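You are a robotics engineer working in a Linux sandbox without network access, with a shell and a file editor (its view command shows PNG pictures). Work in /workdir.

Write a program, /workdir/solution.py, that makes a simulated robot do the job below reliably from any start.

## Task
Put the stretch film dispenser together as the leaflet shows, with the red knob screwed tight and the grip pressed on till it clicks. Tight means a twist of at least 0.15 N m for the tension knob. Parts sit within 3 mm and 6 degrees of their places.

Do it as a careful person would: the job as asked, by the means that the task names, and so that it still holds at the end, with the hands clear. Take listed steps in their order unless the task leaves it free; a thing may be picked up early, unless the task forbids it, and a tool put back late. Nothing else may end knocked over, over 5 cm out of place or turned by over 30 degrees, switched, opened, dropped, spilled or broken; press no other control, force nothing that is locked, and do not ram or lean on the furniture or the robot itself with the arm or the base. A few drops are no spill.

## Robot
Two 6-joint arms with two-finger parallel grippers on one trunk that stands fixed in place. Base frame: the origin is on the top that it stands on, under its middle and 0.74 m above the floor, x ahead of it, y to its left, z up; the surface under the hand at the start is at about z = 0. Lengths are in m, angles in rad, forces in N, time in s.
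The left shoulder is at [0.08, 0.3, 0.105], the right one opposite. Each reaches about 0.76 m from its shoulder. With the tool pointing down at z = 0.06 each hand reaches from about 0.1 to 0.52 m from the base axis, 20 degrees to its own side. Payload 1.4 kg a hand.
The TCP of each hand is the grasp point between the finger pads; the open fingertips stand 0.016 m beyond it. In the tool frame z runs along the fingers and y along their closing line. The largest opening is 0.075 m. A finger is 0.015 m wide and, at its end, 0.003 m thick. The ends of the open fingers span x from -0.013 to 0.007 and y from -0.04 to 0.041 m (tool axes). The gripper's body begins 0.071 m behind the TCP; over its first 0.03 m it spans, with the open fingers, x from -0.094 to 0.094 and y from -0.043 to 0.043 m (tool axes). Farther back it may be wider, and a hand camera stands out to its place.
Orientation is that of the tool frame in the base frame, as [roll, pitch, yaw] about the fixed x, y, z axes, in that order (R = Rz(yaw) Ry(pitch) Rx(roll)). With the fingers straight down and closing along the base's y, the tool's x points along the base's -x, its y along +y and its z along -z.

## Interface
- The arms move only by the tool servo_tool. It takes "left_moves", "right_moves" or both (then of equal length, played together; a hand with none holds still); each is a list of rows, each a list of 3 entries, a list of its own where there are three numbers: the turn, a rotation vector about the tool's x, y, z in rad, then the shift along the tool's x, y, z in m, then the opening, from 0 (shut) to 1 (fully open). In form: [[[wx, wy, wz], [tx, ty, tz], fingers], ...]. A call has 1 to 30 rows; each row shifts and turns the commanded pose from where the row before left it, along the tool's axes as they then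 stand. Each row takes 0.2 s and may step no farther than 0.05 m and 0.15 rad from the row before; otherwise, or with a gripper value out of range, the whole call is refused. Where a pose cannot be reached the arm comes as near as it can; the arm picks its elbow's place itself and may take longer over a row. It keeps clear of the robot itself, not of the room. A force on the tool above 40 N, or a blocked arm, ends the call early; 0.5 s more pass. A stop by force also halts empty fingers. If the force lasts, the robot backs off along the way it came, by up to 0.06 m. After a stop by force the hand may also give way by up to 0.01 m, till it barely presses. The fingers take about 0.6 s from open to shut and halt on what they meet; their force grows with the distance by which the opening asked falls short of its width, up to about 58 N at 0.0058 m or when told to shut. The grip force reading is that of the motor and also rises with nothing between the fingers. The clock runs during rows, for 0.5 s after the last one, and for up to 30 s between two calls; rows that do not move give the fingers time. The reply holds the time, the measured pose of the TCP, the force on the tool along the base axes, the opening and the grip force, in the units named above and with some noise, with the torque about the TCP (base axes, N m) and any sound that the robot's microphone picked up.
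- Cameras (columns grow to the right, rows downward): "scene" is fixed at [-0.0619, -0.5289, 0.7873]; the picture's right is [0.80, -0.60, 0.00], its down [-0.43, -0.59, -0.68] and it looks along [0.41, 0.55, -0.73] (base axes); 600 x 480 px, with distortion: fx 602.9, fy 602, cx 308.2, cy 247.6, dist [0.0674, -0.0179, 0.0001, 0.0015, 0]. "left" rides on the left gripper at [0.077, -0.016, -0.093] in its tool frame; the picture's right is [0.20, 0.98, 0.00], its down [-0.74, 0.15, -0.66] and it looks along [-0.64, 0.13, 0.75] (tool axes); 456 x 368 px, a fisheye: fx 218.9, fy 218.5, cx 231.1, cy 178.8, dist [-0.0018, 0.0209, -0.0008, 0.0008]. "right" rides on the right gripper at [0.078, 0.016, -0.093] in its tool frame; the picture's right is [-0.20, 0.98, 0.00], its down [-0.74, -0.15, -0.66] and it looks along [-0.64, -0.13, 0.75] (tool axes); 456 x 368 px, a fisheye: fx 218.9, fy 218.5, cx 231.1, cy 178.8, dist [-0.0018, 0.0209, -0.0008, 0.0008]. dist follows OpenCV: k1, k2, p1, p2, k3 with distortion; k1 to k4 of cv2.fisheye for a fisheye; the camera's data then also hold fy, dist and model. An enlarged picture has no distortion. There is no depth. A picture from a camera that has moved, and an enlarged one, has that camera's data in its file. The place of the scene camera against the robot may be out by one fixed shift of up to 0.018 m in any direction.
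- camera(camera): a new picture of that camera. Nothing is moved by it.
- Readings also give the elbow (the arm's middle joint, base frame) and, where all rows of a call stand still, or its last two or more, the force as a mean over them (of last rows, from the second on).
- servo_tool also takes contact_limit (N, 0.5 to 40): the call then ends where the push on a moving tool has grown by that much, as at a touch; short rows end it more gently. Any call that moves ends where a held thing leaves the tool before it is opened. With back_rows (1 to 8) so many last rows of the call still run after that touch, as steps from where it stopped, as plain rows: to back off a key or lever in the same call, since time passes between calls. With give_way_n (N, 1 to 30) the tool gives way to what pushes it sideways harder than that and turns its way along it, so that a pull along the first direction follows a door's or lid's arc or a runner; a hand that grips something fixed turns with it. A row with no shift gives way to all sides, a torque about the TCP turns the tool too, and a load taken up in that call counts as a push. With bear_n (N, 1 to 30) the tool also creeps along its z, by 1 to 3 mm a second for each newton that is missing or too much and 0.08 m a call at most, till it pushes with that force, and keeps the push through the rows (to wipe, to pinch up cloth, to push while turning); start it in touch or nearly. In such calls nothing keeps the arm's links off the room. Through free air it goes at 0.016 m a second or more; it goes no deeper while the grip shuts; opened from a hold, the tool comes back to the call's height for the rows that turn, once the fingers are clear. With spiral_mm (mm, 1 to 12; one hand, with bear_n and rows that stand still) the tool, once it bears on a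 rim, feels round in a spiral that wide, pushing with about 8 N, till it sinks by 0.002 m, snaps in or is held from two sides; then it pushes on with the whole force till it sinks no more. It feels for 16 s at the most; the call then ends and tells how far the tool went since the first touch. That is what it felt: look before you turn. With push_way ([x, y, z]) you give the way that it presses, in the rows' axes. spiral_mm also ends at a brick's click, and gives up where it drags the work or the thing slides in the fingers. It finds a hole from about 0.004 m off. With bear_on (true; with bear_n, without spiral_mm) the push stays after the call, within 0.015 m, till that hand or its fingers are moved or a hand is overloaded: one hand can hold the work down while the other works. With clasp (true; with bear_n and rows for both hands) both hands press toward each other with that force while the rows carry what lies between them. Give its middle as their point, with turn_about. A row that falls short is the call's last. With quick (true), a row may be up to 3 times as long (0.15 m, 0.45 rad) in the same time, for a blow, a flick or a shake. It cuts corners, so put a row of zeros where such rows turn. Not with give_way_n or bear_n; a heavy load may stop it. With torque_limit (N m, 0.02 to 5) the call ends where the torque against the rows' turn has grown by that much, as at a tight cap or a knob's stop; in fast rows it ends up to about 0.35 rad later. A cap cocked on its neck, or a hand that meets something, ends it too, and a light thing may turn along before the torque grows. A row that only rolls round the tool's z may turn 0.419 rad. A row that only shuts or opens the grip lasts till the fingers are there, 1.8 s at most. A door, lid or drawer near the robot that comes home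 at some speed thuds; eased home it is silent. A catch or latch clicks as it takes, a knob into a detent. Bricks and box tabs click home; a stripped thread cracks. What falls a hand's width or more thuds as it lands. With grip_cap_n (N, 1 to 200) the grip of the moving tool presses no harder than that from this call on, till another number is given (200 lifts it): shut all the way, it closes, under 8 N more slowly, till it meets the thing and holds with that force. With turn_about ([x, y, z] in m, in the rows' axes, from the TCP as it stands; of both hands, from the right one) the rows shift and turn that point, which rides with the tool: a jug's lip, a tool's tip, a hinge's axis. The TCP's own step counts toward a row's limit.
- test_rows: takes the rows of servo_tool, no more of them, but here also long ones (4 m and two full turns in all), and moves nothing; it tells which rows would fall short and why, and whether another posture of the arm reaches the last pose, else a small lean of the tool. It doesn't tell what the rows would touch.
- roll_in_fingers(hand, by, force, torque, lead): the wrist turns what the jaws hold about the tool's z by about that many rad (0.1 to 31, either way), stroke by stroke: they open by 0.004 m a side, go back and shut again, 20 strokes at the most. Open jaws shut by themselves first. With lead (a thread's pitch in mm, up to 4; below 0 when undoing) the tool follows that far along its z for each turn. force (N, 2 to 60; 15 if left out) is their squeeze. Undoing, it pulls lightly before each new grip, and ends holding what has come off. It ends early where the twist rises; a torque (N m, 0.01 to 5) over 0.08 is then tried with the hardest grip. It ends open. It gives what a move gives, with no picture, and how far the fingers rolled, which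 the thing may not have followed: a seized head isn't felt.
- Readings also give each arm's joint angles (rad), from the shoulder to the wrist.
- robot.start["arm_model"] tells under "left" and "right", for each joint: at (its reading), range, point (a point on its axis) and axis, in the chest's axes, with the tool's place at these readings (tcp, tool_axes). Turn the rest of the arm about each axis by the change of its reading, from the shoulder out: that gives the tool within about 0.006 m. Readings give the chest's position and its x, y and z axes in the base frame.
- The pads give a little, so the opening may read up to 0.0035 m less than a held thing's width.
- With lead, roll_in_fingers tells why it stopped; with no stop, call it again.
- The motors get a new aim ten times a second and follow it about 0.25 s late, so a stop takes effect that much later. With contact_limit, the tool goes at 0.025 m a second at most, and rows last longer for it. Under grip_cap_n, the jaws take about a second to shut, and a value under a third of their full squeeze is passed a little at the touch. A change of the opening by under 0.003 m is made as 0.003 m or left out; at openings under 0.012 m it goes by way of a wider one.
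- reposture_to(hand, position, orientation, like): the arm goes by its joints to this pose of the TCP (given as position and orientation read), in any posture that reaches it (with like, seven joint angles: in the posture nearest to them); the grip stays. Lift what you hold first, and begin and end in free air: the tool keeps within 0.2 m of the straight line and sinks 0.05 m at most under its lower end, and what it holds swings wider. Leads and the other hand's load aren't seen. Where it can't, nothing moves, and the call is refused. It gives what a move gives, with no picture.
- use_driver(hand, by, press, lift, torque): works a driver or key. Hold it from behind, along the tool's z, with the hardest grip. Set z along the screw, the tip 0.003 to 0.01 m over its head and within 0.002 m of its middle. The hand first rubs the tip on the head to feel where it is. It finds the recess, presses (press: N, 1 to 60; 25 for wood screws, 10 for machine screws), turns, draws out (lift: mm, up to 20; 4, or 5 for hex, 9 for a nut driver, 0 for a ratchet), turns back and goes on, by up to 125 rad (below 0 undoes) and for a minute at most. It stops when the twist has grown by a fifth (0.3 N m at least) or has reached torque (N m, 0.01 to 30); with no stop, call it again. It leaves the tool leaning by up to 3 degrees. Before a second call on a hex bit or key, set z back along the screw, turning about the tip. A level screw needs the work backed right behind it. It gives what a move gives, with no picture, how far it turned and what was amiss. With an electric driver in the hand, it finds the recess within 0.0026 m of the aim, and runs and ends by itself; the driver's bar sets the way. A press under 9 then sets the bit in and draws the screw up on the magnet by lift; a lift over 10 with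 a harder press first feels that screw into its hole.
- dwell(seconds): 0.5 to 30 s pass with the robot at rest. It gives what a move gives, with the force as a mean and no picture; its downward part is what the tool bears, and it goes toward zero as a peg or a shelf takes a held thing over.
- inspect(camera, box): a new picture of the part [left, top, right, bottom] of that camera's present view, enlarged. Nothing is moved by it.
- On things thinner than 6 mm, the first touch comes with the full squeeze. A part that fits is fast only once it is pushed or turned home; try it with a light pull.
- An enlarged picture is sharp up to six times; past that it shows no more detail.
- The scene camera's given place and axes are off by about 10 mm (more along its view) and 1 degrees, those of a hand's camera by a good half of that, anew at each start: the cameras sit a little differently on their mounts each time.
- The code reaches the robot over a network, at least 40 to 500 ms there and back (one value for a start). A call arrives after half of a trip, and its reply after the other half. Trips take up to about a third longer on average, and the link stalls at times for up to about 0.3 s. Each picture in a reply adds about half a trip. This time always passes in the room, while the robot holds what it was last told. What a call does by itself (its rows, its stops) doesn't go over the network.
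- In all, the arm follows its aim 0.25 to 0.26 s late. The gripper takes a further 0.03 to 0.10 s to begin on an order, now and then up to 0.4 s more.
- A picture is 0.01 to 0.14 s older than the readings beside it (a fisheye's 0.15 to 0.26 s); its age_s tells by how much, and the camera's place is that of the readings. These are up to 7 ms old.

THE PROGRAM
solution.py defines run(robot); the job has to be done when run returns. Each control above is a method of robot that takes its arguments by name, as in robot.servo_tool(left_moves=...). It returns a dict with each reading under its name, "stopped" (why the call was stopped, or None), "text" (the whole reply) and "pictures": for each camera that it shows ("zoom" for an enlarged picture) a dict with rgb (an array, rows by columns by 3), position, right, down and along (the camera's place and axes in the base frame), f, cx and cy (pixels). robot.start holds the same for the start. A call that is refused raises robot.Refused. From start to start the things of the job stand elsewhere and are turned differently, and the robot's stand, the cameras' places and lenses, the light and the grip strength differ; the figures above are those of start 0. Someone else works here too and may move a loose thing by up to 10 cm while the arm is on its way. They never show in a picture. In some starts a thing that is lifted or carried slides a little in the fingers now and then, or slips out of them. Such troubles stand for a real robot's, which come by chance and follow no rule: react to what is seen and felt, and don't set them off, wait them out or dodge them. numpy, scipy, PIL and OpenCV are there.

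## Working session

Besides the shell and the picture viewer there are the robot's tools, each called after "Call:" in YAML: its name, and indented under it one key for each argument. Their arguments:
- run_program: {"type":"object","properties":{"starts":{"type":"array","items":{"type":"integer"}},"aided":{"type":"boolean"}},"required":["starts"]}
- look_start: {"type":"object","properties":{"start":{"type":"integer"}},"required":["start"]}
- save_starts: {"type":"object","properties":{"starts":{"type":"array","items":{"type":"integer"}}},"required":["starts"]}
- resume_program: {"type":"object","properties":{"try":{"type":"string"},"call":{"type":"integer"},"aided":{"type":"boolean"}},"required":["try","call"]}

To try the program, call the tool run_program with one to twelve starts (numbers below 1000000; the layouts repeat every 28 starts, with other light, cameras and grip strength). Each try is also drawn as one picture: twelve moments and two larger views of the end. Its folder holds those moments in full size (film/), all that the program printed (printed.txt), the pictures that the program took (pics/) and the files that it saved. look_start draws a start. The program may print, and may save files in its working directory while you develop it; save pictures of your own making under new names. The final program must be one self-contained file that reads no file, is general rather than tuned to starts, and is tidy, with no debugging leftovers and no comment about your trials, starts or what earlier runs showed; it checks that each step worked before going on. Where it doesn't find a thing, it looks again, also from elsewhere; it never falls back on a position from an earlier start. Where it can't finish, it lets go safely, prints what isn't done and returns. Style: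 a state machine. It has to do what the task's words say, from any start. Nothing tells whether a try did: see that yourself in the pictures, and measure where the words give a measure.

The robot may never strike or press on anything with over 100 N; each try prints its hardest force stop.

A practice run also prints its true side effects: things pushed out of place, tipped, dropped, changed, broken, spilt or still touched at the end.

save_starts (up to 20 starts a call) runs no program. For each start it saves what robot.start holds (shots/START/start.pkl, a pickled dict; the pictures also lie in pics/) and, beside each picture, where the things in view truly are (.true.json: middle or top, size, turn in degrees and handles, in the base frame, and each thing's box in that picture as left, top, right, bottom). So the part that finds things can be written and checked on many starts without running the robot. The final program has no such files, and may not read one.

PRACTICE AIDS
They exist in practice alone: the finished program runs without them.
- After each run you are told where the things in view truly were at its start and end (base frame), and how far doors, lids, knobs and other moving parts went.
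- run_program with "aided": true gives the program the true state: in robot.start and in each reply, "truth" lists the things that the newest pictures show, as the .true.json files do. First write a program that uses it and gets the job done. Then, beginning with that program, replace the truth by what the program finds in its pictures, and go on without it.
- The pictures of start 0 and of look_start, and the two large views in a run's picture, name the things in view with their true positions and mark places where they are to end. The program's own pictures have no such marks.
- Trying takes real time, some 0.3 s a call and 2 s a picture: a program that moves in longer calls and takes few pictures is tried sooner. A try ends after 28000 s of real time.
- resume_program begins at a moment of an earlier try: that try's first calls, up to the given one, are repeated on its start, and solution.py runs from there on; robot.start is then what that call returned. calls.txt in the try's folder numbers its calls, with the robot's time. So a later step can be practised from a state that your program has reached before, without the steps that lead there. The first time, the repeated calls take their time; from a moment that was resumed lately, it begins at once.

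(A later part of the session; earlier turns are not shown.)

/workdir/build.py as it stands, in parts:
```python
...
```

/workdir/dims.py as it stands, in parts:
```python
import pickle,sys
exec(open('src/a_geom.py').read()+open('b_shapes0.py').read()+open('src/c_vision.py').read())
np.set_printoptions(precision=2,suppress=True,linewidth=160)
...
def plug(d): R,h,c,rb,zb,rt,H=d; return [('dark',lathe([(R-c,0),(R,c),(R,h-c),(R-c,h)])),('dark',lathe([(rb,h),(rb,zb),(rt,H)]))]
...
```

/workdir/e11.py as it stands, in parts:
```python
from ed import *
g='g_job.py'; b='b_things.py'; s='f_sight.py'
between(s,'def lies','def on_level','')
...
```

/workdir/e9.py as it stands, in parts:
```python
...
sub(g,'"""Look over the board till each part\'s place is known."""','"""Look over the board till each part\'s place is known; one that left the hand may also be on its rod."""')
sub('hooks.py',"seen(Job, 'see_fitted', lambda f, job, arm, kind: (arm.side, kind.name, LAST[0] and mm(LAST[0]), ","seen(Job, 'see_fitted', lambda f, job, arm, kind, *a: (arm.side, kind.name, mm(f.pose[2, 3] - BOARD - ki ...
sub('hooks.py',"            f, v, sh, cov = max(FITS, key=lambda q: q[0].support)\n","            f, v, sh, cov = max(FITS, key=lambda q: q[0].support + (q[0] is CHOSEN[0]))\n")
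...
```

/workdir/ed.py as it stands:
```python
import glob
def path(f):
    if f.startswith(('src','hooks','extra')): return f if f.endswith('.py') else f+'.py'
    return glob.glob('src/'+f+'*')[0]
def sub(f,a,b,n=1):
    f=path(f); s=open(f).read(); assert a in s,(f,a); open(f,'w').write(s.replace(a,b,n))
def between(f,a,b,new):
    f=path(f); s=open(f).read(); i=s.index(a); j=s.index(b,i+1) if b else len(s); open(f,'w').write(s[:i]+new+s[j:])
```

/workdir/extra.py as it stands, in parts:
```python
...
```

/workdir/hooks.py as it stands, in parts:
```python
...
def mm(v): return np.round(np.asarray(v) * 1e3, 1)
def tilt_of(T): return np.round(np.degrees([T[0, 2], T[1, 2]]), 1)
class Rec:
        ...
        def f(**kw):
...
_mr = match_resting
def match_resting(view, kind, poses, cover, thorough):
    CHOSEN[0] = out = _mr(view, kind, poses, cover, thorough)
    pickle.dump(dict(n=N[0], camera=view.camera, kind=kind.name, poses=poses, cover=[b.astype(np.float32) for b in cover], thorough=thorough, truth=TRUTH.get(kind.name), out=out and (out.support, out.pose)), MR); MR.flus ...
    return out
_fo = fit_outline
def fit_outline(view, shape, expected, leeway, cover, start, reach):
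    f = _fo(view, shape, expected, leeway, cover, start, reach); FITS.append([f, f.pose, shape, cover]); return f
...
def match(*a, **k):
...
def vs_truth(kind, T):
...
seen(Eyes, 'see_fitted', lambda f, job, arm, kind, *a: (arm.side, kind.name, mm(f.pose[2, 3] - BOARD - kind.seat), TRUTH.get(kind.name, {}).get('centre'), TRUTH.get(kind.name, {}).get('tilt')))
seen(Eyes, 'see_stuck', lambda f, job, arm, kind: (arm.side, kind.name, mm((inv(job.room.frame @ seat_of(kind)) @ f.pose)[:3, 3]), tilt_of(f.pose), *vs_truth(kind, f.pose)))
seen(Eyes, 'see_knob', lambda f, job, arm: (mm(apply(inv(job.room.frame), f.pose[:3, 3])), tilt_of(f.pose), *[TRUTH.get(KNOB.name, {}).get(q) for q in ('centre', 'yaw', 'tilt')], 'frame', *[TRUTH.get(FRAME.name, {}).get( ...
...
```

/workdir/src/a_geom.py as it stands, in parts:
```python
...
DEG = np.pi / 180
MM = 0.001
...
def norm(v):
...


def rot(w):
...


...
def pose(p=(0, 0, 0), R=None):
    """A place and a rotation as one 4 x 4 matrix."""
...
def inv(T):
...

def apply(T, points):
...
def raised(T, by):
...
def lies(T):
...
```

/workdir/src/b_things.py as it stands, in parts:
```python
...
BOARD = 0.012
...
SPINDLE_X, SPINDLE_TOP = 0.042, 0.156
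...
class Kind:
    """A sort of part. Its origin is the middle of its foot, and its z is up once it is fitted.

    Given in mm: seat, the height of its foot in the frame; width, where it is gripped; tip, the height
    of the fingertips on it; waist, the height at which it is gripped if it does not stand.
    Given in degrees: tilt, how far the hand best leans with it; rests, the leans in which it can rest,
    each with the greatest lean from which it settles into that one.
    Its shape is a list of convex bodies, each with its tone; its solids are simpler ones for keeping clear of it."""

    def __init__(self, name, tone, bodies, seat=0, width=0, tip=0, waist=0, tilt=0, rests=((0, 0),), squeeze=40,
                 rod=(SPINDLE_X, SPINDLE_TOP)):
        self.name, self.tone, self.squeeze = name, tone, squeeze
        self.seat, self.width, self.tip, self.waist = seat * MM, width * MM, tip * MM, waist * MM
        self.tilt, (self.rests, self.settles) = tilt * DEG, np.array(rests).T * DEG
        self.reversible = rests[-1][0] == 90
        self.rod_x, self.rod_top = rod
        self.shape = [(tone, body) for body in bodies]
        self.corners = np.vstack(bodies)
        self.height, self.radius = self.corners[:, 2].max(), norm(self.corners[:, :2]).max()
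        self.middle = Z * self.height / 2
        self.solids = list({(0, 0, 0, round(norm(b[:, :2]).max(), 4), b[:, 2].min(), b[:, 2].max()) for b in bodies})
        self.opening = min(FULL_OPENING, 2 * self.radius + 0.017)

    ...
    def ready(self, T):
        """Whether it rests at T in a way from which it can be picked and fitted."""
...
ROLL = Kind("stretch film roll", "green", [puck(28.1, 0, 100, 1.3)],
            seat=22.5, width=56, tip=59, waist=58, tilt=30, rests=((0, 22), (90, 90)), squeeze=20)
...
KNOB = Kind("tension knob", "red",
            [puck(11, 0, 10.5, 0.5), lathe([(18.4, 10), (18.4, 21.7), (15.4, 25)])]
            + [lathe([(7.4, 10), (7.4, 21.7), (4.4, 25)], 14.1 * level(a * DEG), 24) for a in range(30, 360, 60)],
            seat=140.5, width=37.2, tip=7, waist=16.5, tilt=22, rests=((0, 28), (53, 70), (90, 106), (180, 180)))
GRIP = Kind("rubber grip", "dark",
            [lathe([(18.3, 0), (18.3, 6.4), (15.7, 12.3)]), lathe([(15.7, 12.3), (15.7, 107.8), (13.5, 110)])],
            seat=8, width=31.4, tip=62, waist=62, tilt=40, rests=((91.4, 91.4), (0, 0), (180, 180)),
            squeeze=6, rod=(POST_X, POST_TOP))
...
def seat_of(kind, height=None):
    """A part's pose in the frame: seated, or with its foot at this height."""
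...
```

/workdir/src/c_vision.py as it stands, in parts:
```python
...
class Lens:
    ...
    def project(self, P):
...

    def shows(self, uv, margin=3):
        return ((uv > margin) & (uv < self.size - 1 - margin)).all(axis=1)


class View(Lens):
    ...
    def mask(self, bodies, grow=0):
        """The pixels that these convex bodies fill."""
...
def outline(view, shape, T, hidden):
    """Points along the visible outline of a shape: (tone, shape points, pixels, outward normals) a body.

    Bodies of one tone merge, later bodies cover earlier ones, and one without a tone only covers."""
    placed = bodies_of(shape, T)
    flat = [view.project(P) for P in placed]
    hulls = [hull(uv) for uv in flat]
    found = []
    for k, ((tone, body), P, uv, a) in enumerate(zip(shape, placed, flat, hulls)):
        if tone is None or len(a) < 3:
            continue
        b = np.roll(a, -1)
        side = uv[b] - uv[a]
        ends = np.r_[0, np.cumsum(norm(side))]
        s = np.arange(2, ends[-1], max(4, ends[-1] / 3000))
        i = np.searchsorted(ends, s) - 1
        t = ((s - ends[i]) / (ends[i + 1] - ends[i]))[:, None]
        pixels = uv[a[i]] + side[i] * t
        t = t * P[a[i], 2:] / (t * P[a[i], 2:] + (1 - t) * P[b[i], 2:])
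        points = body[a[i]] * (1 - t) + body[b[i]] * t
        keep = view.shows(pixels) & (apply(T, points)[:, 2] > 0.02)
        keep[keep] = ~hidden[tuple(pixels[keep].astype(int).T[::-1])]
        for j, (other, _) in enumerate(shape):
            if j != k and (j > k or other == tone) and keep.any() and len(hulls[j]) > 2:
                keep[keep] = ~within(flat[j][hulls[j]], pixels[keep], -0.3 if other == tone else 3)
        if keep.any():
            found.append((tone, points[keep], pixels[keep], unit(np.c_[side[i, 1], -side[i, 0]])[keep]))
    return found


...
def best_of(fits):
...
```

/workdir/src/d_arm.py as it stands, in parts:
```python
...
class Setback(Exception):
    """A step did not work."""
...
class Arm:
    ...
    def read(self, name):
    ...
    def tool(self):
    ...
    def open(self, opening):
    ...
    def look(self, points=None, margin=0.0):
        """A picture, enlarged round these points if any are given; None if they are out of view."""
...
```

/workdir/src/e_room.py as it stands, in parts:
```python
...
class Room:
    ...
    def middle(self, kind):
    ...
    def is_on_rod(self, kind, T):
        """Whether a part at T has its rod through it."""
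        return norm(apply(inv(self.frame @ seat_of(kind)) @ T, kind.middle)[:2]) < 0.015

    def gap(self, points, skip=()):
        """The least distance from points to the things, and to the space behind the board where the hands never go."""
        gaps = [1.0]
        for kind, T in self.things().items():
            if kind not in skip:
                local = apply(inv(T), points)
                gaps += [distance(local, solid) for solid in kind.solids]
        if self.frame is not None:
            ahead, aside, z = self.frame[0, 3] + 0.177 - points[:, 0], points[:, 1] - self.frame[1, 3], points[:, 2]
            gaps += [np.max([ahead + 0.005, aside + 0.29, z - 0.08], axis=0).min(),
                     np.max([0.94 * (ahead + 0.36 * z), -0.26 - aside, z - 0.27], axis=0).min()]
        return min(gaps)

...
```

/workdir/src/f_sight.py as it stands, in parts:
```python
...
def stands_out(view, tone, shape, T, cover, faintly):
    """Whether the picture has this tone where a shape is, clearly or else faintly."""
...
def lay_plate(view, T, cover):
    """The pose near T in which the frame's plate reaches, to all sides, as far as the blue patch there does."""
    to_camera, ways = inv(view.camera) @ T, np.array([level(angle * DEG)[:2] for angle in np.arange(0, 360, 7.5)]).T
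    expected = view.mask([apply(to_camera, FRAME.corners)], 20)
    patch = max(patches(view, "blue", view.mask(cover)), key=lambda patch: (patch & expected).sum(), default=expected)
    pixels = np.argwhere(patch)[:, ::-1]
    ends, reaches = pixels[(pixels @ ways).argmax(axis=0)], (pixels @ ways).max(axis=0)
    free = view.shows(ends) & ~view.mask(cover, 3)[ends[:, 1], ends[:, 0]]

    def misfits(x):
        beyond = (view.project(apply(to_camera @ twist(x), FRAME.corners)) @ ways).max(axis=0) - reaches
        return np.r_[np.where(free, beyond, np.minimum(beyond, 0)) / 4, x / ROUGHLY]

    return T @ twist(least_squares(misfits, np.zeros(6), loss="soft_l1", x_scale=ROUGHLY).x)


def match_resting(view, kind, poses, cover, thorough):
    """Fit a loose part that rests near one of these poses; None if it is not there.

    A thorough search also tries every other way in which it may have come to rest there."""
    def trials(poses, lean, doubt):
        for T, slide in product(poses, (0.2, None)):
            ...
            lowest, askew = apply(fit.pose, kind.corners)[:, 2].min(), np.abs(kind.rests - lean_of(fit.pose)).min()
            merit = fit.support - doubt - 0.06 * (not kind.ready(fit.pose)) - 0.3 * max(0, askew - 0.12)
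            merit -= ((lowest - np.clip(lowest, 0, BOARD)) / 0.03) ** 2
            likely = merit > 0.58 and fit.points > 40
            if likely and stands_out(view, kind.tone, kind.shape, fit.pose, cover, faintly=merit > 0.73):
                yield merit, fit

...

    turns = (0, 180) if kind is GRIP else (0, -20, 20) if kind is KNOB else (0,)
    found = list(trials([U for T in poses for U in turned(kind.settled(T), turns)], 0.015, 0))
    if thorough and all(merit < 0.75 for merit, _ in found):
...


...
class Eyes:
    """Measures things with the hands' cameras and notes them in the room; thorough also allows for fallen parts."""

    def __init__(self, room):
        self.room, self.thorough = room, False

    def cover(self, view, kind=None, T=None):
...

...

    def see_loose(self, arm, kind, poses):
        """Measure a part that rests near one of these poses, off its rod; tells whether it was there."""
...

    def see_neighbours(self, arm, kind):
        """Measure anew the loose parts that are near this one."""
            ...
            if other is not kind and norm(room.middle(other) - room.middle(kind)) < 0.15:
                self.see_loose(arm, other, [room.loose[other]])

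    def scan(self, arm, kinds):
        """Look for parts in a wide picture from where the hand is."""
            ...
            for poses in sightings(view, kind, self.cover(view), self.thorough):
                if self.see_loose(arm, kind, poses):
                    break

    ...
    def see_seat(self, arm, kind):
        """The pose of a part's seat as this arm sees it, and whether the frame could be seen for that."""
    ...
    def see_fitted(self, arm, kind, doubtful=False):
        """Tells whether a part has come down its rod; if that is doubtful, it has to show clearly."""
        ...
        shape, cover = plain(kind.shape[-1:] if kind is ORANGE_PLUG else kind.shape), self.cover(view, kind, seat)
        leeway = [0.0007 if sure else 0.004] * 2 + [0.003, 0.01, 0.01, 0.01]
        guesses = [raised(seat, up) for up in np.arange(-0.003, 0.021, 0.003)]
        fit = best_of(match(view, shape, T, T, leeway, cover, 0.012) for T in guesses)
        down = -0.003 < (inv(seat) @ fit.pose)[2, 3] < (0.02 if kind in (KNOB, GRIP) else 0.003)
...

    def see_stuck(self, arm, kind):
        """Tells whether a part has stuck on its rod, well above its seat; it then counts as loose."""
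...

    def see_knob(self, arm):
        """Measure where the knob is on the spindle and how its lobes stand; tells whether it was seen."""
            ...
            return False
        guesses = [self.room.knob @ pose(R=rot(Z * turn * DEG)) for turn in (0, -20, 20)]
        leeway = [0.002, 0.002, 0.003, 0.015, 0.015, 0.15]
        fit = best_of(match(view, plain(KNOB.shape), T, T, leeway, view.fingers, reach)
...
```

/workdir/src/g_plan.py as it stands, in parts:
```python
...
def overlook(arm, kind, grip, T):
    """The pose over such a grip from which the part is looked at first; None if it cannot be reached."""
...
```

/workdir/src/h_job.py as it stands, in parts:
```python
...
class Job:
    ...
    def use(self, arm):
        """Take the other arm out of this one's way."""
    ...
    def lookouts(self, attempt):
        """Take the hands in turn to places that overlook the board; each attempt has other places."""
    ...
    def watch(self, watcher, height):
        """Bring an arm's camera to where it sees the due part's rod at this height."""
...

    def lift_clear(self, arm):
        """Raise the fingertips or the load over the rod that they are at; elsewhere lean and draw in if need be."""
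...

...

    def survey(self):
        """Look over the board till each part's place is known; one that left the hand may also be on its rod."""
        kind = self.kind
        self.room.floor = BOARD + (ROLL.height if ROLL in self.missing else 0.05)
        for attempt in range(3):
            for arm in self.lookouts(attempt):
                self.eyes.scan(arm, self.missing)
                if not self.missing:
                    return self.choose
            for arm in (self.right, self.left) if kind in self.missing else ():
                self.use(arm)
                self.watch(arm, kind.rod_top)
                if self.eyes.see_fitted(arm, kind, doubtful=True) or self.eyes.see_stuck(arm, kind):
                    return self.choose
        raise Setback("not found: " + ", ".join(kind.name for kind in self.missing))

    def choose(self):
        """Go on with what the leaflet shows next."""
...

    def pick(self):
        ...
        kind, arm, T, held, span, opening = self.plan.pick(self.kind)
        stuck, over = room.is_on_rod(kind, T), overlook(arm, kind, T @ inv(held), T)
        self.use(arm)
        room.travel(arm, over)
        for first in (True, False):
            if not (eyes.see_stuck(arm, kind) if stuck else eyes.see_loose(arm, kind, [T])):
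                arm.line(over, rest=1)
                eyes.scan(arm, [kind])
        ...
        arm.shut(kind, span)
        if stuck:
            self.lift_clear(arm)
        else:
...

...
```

```bash
cd /workdir && cat > /tmp/r5.py <<'EOF'
from ed import *
sub('f_sight','''def match_resting(view, kind, poses, cover, thorough):
    """Fit a loose part that rests near one of these poses; None if it is not there.

    A thorough search also tries every other way in which it may have come to rest there."""
    def trials(poses, lean, doubt):
''','''def match_resting(view, kind, poses, cover, thorough, doubt):
    """Fit a loose part that rests near one of these poses; None if it is not there.

    A thorough search also tries every other way in which it may have come to rest there.
    doubt gives, for a pose, what is to be taken off a fit's support."""
    def trials(poses, lean, handicap):
''')
sub('f_sight','''            merit = fit.support - doubt - 0.06 * (not kind.ready(fit.pose)) - 0.3 * max(0, askew - 0.12)
            merit -= ((lowest - np.clip(lowest, 0, BOARD)) / 0.03) ** 2
''','''            merit = fit.support - handicap - doubt(fit.pose) - 0.06 * (not kind.ready(fit.pose))
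            merit -= 0.3 * max(0, askew - 0.12) + ((lowest - np.clip(lowest, 0, BOARD)) / 0.03) ** 2
''')
sub('f_sight','''    """Measures things with the hands' cameras and notes them in the room; thorough also allows for fallen parts."""

    def __init__(self, room):
        self.room, self.thorough = room, False
''','''    """Measures things with the hands' cameras and notes them in the room.

    thorough also allows for fallen parts; mistakes lists the kinds and places of parts that turned out not to be there."""

    def __init__(self, room):
        self.room, self.thorough, self.mistakes = room, False, []
''')
between('f_sight','    def see_loose(','    def see_neighbours','''    def see_loose(self, arm, kind, poses, wary=False):
        """Measure a part that rests near one of these poses, off its rod; tells whether it was there.

        A wary look asks the more of a fit, the more of the part is hidden and the oftener its place has misled."""
        view = arm.look(apply(poses[0], kind.corners), 0.015)
        if view is None:
            return False
        cover = self.cover(view, kind, poses[0])
        hidden = view.mask(cover, 3)

        def doubt(T):
            shown = view.shows(view.project(apply(inv(view.camera) @ T, kind.corners)), hidden).mean()
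            misled = sum(other is kind and norm(place - apply(T, kind.middle)) < 0.04 for other, place in self.mistakes)
            return wary * (0.35 * (1 - shown) + 0.08 * min(misled, 2))

        fit = match_resting(view, kind, poses, cover, self.thorough, doubt)
        if not fit or self.room.is_on_rod(kind, fit.pose):
            return False
        self.room.loose[kind] = fit.pose
        return True

    def see_again(self, arm, kind):
        """Measure anew a loose part whose place is known; tells whether it is still there."""
        T = self.room.loose[kind]
        return self.see_perched(arm) if self.room.is_on_rod(kind, T) else self.see_loose(arm, kind, [T])

''')
sub('f_sight','''                self.see_loose(arm, other, [room.loose[other]])
''','''                self.see_again(arm, other)
''')
sub('f_sight','''                if self.see_loose(arm, kind, poses):''','''                if self.see_loose(arm, kind, poses, wary=self.thorough):''')
sub('c_vision','''    def shows(self, uv, margin=3):
        return ((uv > margin) & (uv < self.size - 1 - margin)).all(axis=1)
''','''    def shows(self, uv, hidden):
        """Which pixels are in the picture and not in a mask."""
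        shown = ((uv > 3) & (uv < self.size - 4)).all(axis=1)
        shown[shown] = ~hidden[tuple(uv[shown].astype(int).T[::-1])]
        return shown
''')
sub('c_vision','''        keep = view.shows(pixels) & (apply(T, points)[:, 2] > 0.02)
        keep[keep] = ~hidden[tuple(pixels[keep].astype(int).T[::-1])]
''','''        keep = view.shows(pixels, hidden) & (apply(T, points)[:, 2] > 0.02)
''')
sub('f_sight','''    free = view.shows(ends) & ~view.mask(cover, 3)[ends[:, 1], ends[:, 0]]
''','''    free = view.shows(ends, view.mask(cover, 3))
''')
sub('f_sight','''        leeway = [0.0007 if sure else 0.004] * 2 + [0.003, 0.01, 0.01, 0.01]
        guesses = [raised(seat, up) for up in np.arange(-0.003, 0.021, 0.003)]
''','''        leeway = [0.0007 if sure else 0.004] * 2 + [0.003, 0.01, 0.01, 0.15]
        guesses = [seat @ pose(Z * up * MM, rot(Z * turn * DEG)) for up in range(-3, 21, 3) for turn in kind.turns]
''')
sub('f_sight','''    turns = (0, 180) if kind is GRIP else (0, -20, 20) if kind is KNOB else (0,)
''','''    turns = (0, 180) if kind is GRIP else kind.turns
''')
sub('f_sight','''for turn in (0, -20, 20)]
        leeway = [0.002''','''for turn in KNOB.turns]
        leeway = [0.002''')
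sub('b_things','''    each with the greatest lean from which it settles into that one.
''','''    each with the greatest lean from which it settles into that one; turns, those about z in which it looks different.
''')
sub('b_things','''rests=((0, 0),), squeeze=40,
                 rod=(SPINDLE_X, SPINDLE_TOP)):
        self.name, self.tone, self.squeeze = name, tone, squeeze
''','''rests=((0, 0),), turns=(0,),
                 squeeze=40, rod=(SPINDLE_X, SPINDLE_TOP)):
        self.name, self.tone, self.turns, self.squeeze = name, tone, turns, squeeze
''')
sub('b_things','''rests=((0, 28), (53, 70), (90, 106), (180, 180)))''','''rests=((0, 28), (53, 70), (90, 106), (180, 180)),
            turns=(0, -20, 20))''')
between('f_sight','    def see_stuck(','    def see_knob','''    def see_perched(self, arm):
        """Tells whether the roll stands round the spindle on top of the black plug; it then counts as loose."""
        seat, _ = self.see_seat(arm, ROLL)
        known = self.room.loose.get(ROLL)
        guesses = [raised(seat, up * MM) for up in (0, 8, 16, 24)] if known is None else [known]
        view = arm.look(np.vstack([apply(T, ROLL.corners) for T in guesses]), 0.015)
        if view is None:
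            return False
        cover, leeway = self.cover(view, ROLL, seat), [0.005, 0.005, 0.005, 0.1, 0.1, 0.1]
        fit = best_of(match(view, ROLL.shape, T, T @ pose(ROLL.middle), leeway, cover, reach)
                      for T in guesses for reach in (0.04, 0.1))
        high = (inv(seat) @ fit.pose)[2, 3] > 0.006 and self.room.is_on_rod(ROLL, fit.pose)
        seen = fit.support > 0.7 and fit.points > 40
        if not (seen and high and stands_out(view, ROLL.tone, ROLL.shape, fit.pose, cover, faintly=False)):
            return False
        self.room.loose[ROLL] = fit.pose
        return True

''')
sub('e_room','''        return norm(apply(inv(self.frame @ seat_of(kind)) @ T, kind.middle)[:2]) < 0.015
''','''        return norm(apply(inv(self.frame @ seat_of(kind)) @ T, kind.middle)[:2]) < 0.6 * kind.radius + 0.005
''')
between('h_job','    def survey(self):','    def choose(','''    def survey(self):
        """Look over the board till each part's place is known; one that left the hand may also be on its rod."""
        room = self.room
        room.floor = BOARD + (ROLL.height if ROLL in self.missing else 0.05)
        left_at_rod = norm((self.arm.tool[:3, 3] - apply(room.frame, X * self.kind.rod_x))[:2]) < 0.06
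        if left_at_rod and self.look_at_rod():
            return self.choose
        for attempt in range(3):
            for arm in self.lookouts(attempt):
                self.eyes.scan(arm, self.missing)
                if not self.missing:
                    return self.choose
            if self.look_at_rod():
                return self.choose
        raise Setback("not found: " + ", ".join(kind.name for kind in self.missing))

''')
sub('h_job','''    def lift_clear(self, arm):''','''    def look_at_rod(self):
        """Tells whether either camera finds the part that is due, and was lost after a pick, on its rod."""
        kind = self.kind
        for arm in (self.right, self.left) if self.plan.picks and kind in self.missing else ():
            self.use(arm)
            self.watch(arm, kind.rod_top)
            if self.eyes.see_fitted(arm, kind, doubtful=True) or kind is ROLL and self.eyes.see_perched(arm):
                return True
        return False

    def lift_clear(self, arm):''')
sub('h_job','''        stuck, over = room.is_on_rod(kind, T), overlook(arm, kind, T @ inv(held), T)
''','''        over = overlook(arm, kind, T @ inv(held), T)
''')
sub('h_job','''            if not (eyes.see_stuck(arm, kind) if stuck else eyes.see_loose(arm, kind, [T])):
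''','''            if not eyes.see_again(arm, kind):
                eyes.mistakes.append((kind, room.middle(kind)))
''')
sub('h_job','''        if stuck:
''','''        if room.is_on_rod(kind, T):
''')
s=open('hooks.py').read()
s=s.replace("def match_resting(view, kind, poses, cover, thorough):","def match_resting(view, kind, poses, cover, thorough, doubt):").replace("_mr(view, kind, poses, cover, thorough)","_mr(view, kind, poses, cover, thorough, doubt)")
s=s.replace("seen(Eyes, 'see_stuck', lambda f, job, arm, kind: (arm.side, kind.name, mm((inv(job.room.frame @ seat_of(kind)) @ f.pose)[:3, 3]), tilt_of(f.pose), *vs_truth(kind, f.pose)))","seen(Eyes, 'see_perched', lambda f, job, arm: (arm.side, mm((inv(job.room.frame @ seat_of(ROLL)) @ f.pose)[:3, 3]), tilt_of(f.pose), *vs_truth(ROLL, f.pose)))")
open('hooks.py','w').write(s)
EOF
python3 - <<'EOF'
import sys; sys.path.insert(0,'/workdir'); exec(open('/tmp/r5.py').read())
EOF
python3 lint.py; grep -n "is_on_rod" src/*.py
```

```text
long 1028     thorough also allows for fallen parts; mistakes lists th
1901 lines
src/e_room.py:34:    def is_on_rod(self, kind, T):
src/f_sight.py:239:        if not fit or self.room.is_on_rod(kind, fit.pose):
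src/f_sight.py:247:        return self.see_perched(arm) if self.room.is_on_rod(kind, T) else self.see_loose(arm, kind, [T])
src/f_sight.py:333:        high = (inv(seat) @ fit.pose)[2, 3] > 0.006 and self.room.is_on_rod(ROLL, fit.pose)
src/h_job.py:321:        if room.is_on_rod(kind, T):
```

```bash
cd /workdir && cat > /tmp/r6.py <<'EOF'
from ed import *
sub('f_sight','thorough also allows for fallen parts; mistakes lists the kinds and places of parts that turned out not to be there.','thorough also allows for fallen parts; mistakes lists the parts that turned out not to be there, with their places.')
sub('f_sight','''        T = self.room.loose[kind]
        return self.see_perched(arm) if self.room.is_on_rod(kind, T) else self.see_loose(arm, kind, [T])
''','''        return self.see_perched(arm) if self.room.is_perched(kind) else self.see_loose(arm, kind, [self.room.loose[kind]])
'''.replace("        return self.see_perched(arm) if self.room.is_perched(kind) else self.see_loose(arm, kind, [self.room.loose[kind]])","        room = self.room\n        return self.see_perched(arm) if room.is_perched(kind) else self.see_loose(arm, kind, [room.loose[kind]])"))
sub('f_sight','''        high = (inv(seat) @ fit.pose)[2, 3] > 0.006 and self.room.is_on_rod(ROLL, fit.pose)
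        seen = fit.support > 0.7 and fit.points > 40
        if not (seen and high and''','''        off = (inv(seat) @ fit.pose)[:3, 3]
        perched = fit.support > 0.7 and fit.points > 40 and off[2] > 0.008 and norm(off[:2]) < 0.025
        if not (perched and''')
sub('e_room','''    def gap(self''','''    def is_perched(self, kind):
        """Whether a loose part is the roll, standing round the spindle on top of the black plug."""
        return kind is ROLL and not lies(self.loose[kind]) and self.loose[kind][2, 3] > BOARD + ROLL.seat

    def gap(self''')
sub('h_job','''        over = overlook(arm, kind, T @ inv(held), T)
''','''        perched, over = room.is_perched(kind), overlook(arm, kind, T @ inv(held), T)
''')
sub('h_job','''        if room.is_on_rod(kind, T):
''','''        if perched:
''')
EOF
python3 - <<'EOF'
import sys; sys.path.insert(0,'/workdir'); exec(open('/tmp/r6.py').read())
EOF
python3 lint.py; python3 build.py
```

```text
long 1032     thorough also allows for fallen parts; mistakes lists th
1905 lines
```

Call:
run_program:
  starts: [57,58,61,64]
  aided: true

```text
start 57: the program ran to its end; ended at 997 s after 465 calls; force stops 0; side effects: none; picture: runs/025_start57/film.png
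truly, at the start (base frame, m): brake disc middle [0.448, 0.207, 0.017], turned -178.0 degrees; black core plug middle [0.381, 0.43, 0.026], turned -124.0 degrees; stretch film roll middle [0.425, 0.32, 0.062], turned 7.0 degrees; orange core plug middle [0.459, -0.227, 0.027], turned 0.0 degrees; thrust collar middle [0.461, -0.022, 0.017], turned -99.0 degrees; tension knob middle [0.295, -0.28, 0.025], turned 61.0 degrees; rubber grip middle [0.445, -0.493, 0.017], turned -94.0 degrees; orange t-shirt middle [0.602, -0.355, 0.04], its own corners (two of the hem, then the upper outer ends) [[0.558, -0.361, 0.006], [0.603, -0.363, 0.005], [0.657, -0.433, 0.005], [0.589, -0.245, 0.005]], the middle of its top edge [0.649, -0.34, 0.006], 19% lying open; white clothes tub middle [0.604, -0.348, 0.038], turned -90.0 degrees; grey work board middle [0.325, 0.05, 0.009], turned -90.0 degrees; bundle of card pads middle [0.606, 0.57, 0.014], turned -87.0 degrees; dispenser frame middle [0.325, 0.115, 0.09], turned -180.0 degrees; leaflet middle [0.599, 0.08, 0.133], turned -90.0 degrees
truly, at the end (base frame, m): brake disc middle [0.448, 0.207, 0.017], turned -178.0 degrees; black core plug middle [0.381, 0.43, 0.026], turned -124.0 degrees; stretch film roll middle [0.425, 0.32, 0.062], turned 7.0 degrees; orange core plug middle [0.459, -0.227, 0.027], turned 0.0 degrees; thrust collar middle [0.461, -0.022, 0.017], turned -99.0 degrees; tension knob middle [0.295, -0.28, 0.025], turned 61.0 degrees; rubber grip middle [0.445, -0.493, 0.017], turned -94.0 degrees; dispenser frame middle [0.325, 0.115, 0.09], turned -180.0 degrees; orange t-shirt middle [0.602, -0.355, 0.04], its own corners (two of the hem, then the upper outer ends) [[0.558, -0.361, 0.006], [0.603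, -0.363, 0.005], [0.657, -0.433, 0.005], [0.589, -0.245, 0.005]], the middle of its top edge [0.649, -0.34, 0.006], 19% lying open; white clothes tub middle [0.604, -0.348, 0.038], turned -90.0 degrees; grey work board middle [0.325, 0.05, 0.009], turned -90.0 degrees; bundle of card pads middle [0.606, 0.57, 0.014], turned -87.0 degrees
Not done: the brake disc is not fitted; the black core plug is not fitted; the stretch film roll is not fitted; the orange core plug is not fitted; the thrust collar is not fitted; the tension knob is not fitted; the rubber grip is not fitted; the knob is not tight; the grip has not clicked

start 58: the program ran to its end; ended at 1238 s after 477 calls; force stops 0; side effects: none; picture: runs/025_start58/film.png
truly, at the start (base frame, m): brake disc middle [0.305, 0.25, 0.017], turned -90.0 degrees; black core plug middle [0.325, 0.35, 0.026], turned -90.0 degrees; stretch film roll middle [0.407, 0.324, 0.062], turned 111.0 degrees; orange core plug middle [0.429, -0.313, 0.027], turned 120.0 degrees; thrust collar middle [0.444, 0.025, 0.017], turned 176.0 degrees; tension knob middle [0.337, -0.356, 0.025], turned -52.0 degrees; rubber grip middle [0.33, -0.197, 0.029], turned -37.0 degrees; dispenser frame middle [0.325, 0.115, 0.09], turned -180.0 degrees; orange t-shirt middle [0.597, -0.347, 0.04], its own corners (two of the hem, then the upper outer ends) [[0.553, -0.354, 0.006], [0.598, -0.355, 0.005], [0.652, -0.425, 0.005], [0.584, -0.237, 0.005]], the middle of its top edge [0.644, -0.332, 0.006], 19% lying open; white clothes tub middle [0.599, -0.34, 0.038], turned -90.0 degrees; grey work board middle [0.325, 0.05, 0.009], turned -90.0 degrees; leaflet middle [0.599, 0.08, 0.133], turned -90.0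 degrees; bundle of card pads middle [0.606, 0.57, 0.014], turned -87.0 degrees
truly, at the end (base frame, m): brake disc middle [0.305, 0.25, 0.017], turned -90.0 degrees; black core plug middle [0.325, 0.35, 0.026], turned -90.0 degrees; stretch film roll middle [0.407, 0.324, 0.062], turned 111.0 degrees; orange core plug middle [0.429, -0.313, 0.027], turned 120.0 degrees; thrust collar middle [0.444, 0.025, 0.017], turned 176.0 degrees; tension knob middle [0.337, -0.356, 0.025], turned -52.0 degrees; rubber grip middle [0.33, -0.197, 0.029], turned -37.0 degrees; dispenser frame middle [0.325, 0.115, 0.09], turned -180.0 degrees; orange t-shirt middle [0.597, -0.347, 0.04], its own corners (two of the hem, then the upper outer ends) [[0.553, -0.354, 0.006], [0.598, -0.355, 0.005], [0.652, -0.425, 0.005], [0.584, -0.237, 0.005]], the middle of its top edge [0.644, -0.332, 0.006], 19% lying open; white clothes tub middle [0.599, -0.34, 0.038], turned -90.0 degrees; grey work board middle [0.325, 0.05, 0.009], turned -90.0 degrees; bundle of card pads middle [0.606, 0.57, 0.014], turned -87.0 degrees
Not done: the brake disc is not fitted; the black core plug is not fitted; the stretch film roll is not fitted; the orange core plug is not fitted; the thrust collar is not fitted; the tension knob is not fitted; the rubber grip is not fitted; the knob is not tight; the grip has not clicked

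start 61: the program ran to its end; ended at 965 s after 468 calls; force stops 0; side effects: none; picture: runs/025_start61/film.png
truly, at the start (base frame, m): brake disc middle [0.443, -0.049, 0.017], turned -60.0 degrees; black core plug middle [0.369, 0.392, 0.026], turned -171.0 degrees; stretch film roll middle [0.44, 0.288, 0.062], turned 167.0 degrees; orange core plug middle [0.421, -0.285, 0.027], turned -78.0 degrees; thrust collar middle [0.355, 0.018, 0.017], turned -39.0 degrees; tension knob middle [0.453, -0.206, 0.025], turned 154.0 degrees; rubber grip middle [0.3, -0.328, 0.029], turned -45.0 degrees; dispenser frame middle [0.325, 0.115, 0.09], turned -180.0 degrees; orange t-shirt middle [0.597, -0.347, 0.04], its own corners (two of the hem, then the upper outer ends) [[0.553, -0.354, 0.006], [0.598, -0.355, 0.005], [0.652, -0.425, 0.005], [0.584, -0.237, 0.005]], the middle of its top edge [0.644, -0.332, 0.006], 19% lying open; white clothes tub middle [0.599, -0.34, 0.038], turned -90.0 degrees; grey work board middle [0.325, 0.05, 0.009], turned -90.0 degrees; leaflet middle [0.599, 0.08, 0.133], turned -90.0 degrees; bundle of card pads middle [0.606, 0.57, 0.014], turned -87.0 degrees
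truly, at the end (base frame, m): brake disc middle [0.443, -0.049, 0.017], turned -60.0 degrees; black core plug middle [0.369, 0.392, 0.026], turned -171.0 degrees; stretch film roll middle [0.44, 0.288, 0.062], turned 167.0 degrees; orange core plug middle [0.421, -0.285, 0.027], turned -78.0 degrees; thrust collar middle [0.355, 0.018, 0.017], turned -39.0 degrees; tension knob middle [0.453, -0.206, 0.025], turned 154.0 degrees; rubber grip middle [0.3, -0.328, 0.029], turned -45.0 degrees; dispenser frame middle [0.325, 0.115, 0.09], turned -180.0 degrees; orange t-shirt middle [0.597, -0.347, 0.04], its own corners (two of the hem, then the upper outer ends) [[0.553, -0.354, 0.006], [0.598, -0.355, 0.005], [0.652, -0.425, 0.005], [0.584, -0.237, 0.005]], the middle of its top edge [0.644, -0.332, 0.006], 19% lying open; white clothes tub middle [0.599, -0.34, 0.038], turned -90.0 degrees; grey work board middle [0.325, 0.05, 0.009], turned -90.0 degrees; bundle of card pads middle [0.606, 0.57, 0.014], turned -87.0 degrees
Not done: the brake disc is not fitted; the black core plug is not fitted; the stretch film roll is not fitted; the orange core plug is not fitted; the thrust collar is not fitted; the tension knob is not fitted; the rubber grip is not fitted; the knob is not tight; the grip has not clicked

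start 64: the program ran to its end; ended at 1209 s after 473 calls; force stops 0; side effects: none; picture: runs/025_start64/film.png
truly, at the start (base frame, m): brake disc middle [0.413, 0.074, 0.017], turned 141.0 degrees; black core plug middle [0.388, 0.493, 0.026], turned -75.0 degrees; stretch film roll middle [0.369, 0.415, 0.062], turned 180.0 degrees; orange core plug middle [0.446, -0.097, 0.027], turned -105.0 degrees; thrust collar middle [0.45, -0.022, 0.017], turned 115.0 degrees; tension knob middle [0.393, -0.265, 0.025], turned 89.0 degrees; rubber grip middle [0.303, -0.253, 0.029], turned -1.0 degrees; orange t-shirt middle [0.597, -0.247, 0.04], its own corners (two of the hem, then the upper outer ends) [[0.553, -0.254, 0.006], [0.598, -0.255, 0.005], [0.652, -0.325, 0.005], [0.584, -0.137, 0.005]], the middle of its top edge [0.644, -0.232, 0.006], 19% lying open; white clothes tub middle [0.599, -0.24, 0.038], turned -90.0 degrees; dispenser frame middle [0.325, 0.215, 0.09], turned -180.0 degrees; grey work board middle [0.325, 0.15, 0.009], turned -90.0 degrees; bundle of card pads middle [0.606, 0.67, 0.014], turned -87.0 degrees
truly, at the end (base frame, m): brake disc middle [0.413, 0.074, 0.017], turned 141.0 degrees; black core plug middle [0.388, 0.493, 0.026], turned -75.0 degrees; stretch film roll middle [0.369, 0.415, 0.062], turned 180.0 degrees; orange core plug middle [0.446, -0.097, 0.027], turned -105.0 degrees; thrust collar middle [0.45, -0.022, 0.017], turned 115.0 degrees; tension knob middle [0.393, -0.265, 0.025], turned 89.0 degrees; rubber grip middle [0.303, -0.253, 0.029], turned -1.0 degrees; dispenser frame middle [0.325, 0.215, 0.09], turned -180.0 degrees; grey work board middle [0.325, 0.15, 0.009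], turned -90.0 degrees; leaflet middle [0.599, 0.18, 0.133], turned -90.0 degrees; orange t-shirt middle [0.597, -0.247, 0.04], its own corners (two of the hem, then the upper outer ends) [[0.553, -0.254, 0.006], [0.598, -0.255, 0.005], [0.652, -0.325, 0.005], [0.584, -0.137, 0.005]], the middle of its top edge [0.644, -0.232, 0.006], 19% lying open; white clothes tub middle [0.599, -0.24, 0.038], turned -90.0 degrees
Not done: the brake disc is not fitted; the black core plug is not fitted; the stretch film roll is not fitted; the orange core plug is not fitted; the thrust collar is not fitted; the tension knob is not fitted; the rubber grip is not fitted; the knob is not tight; the grip has not clicked
```

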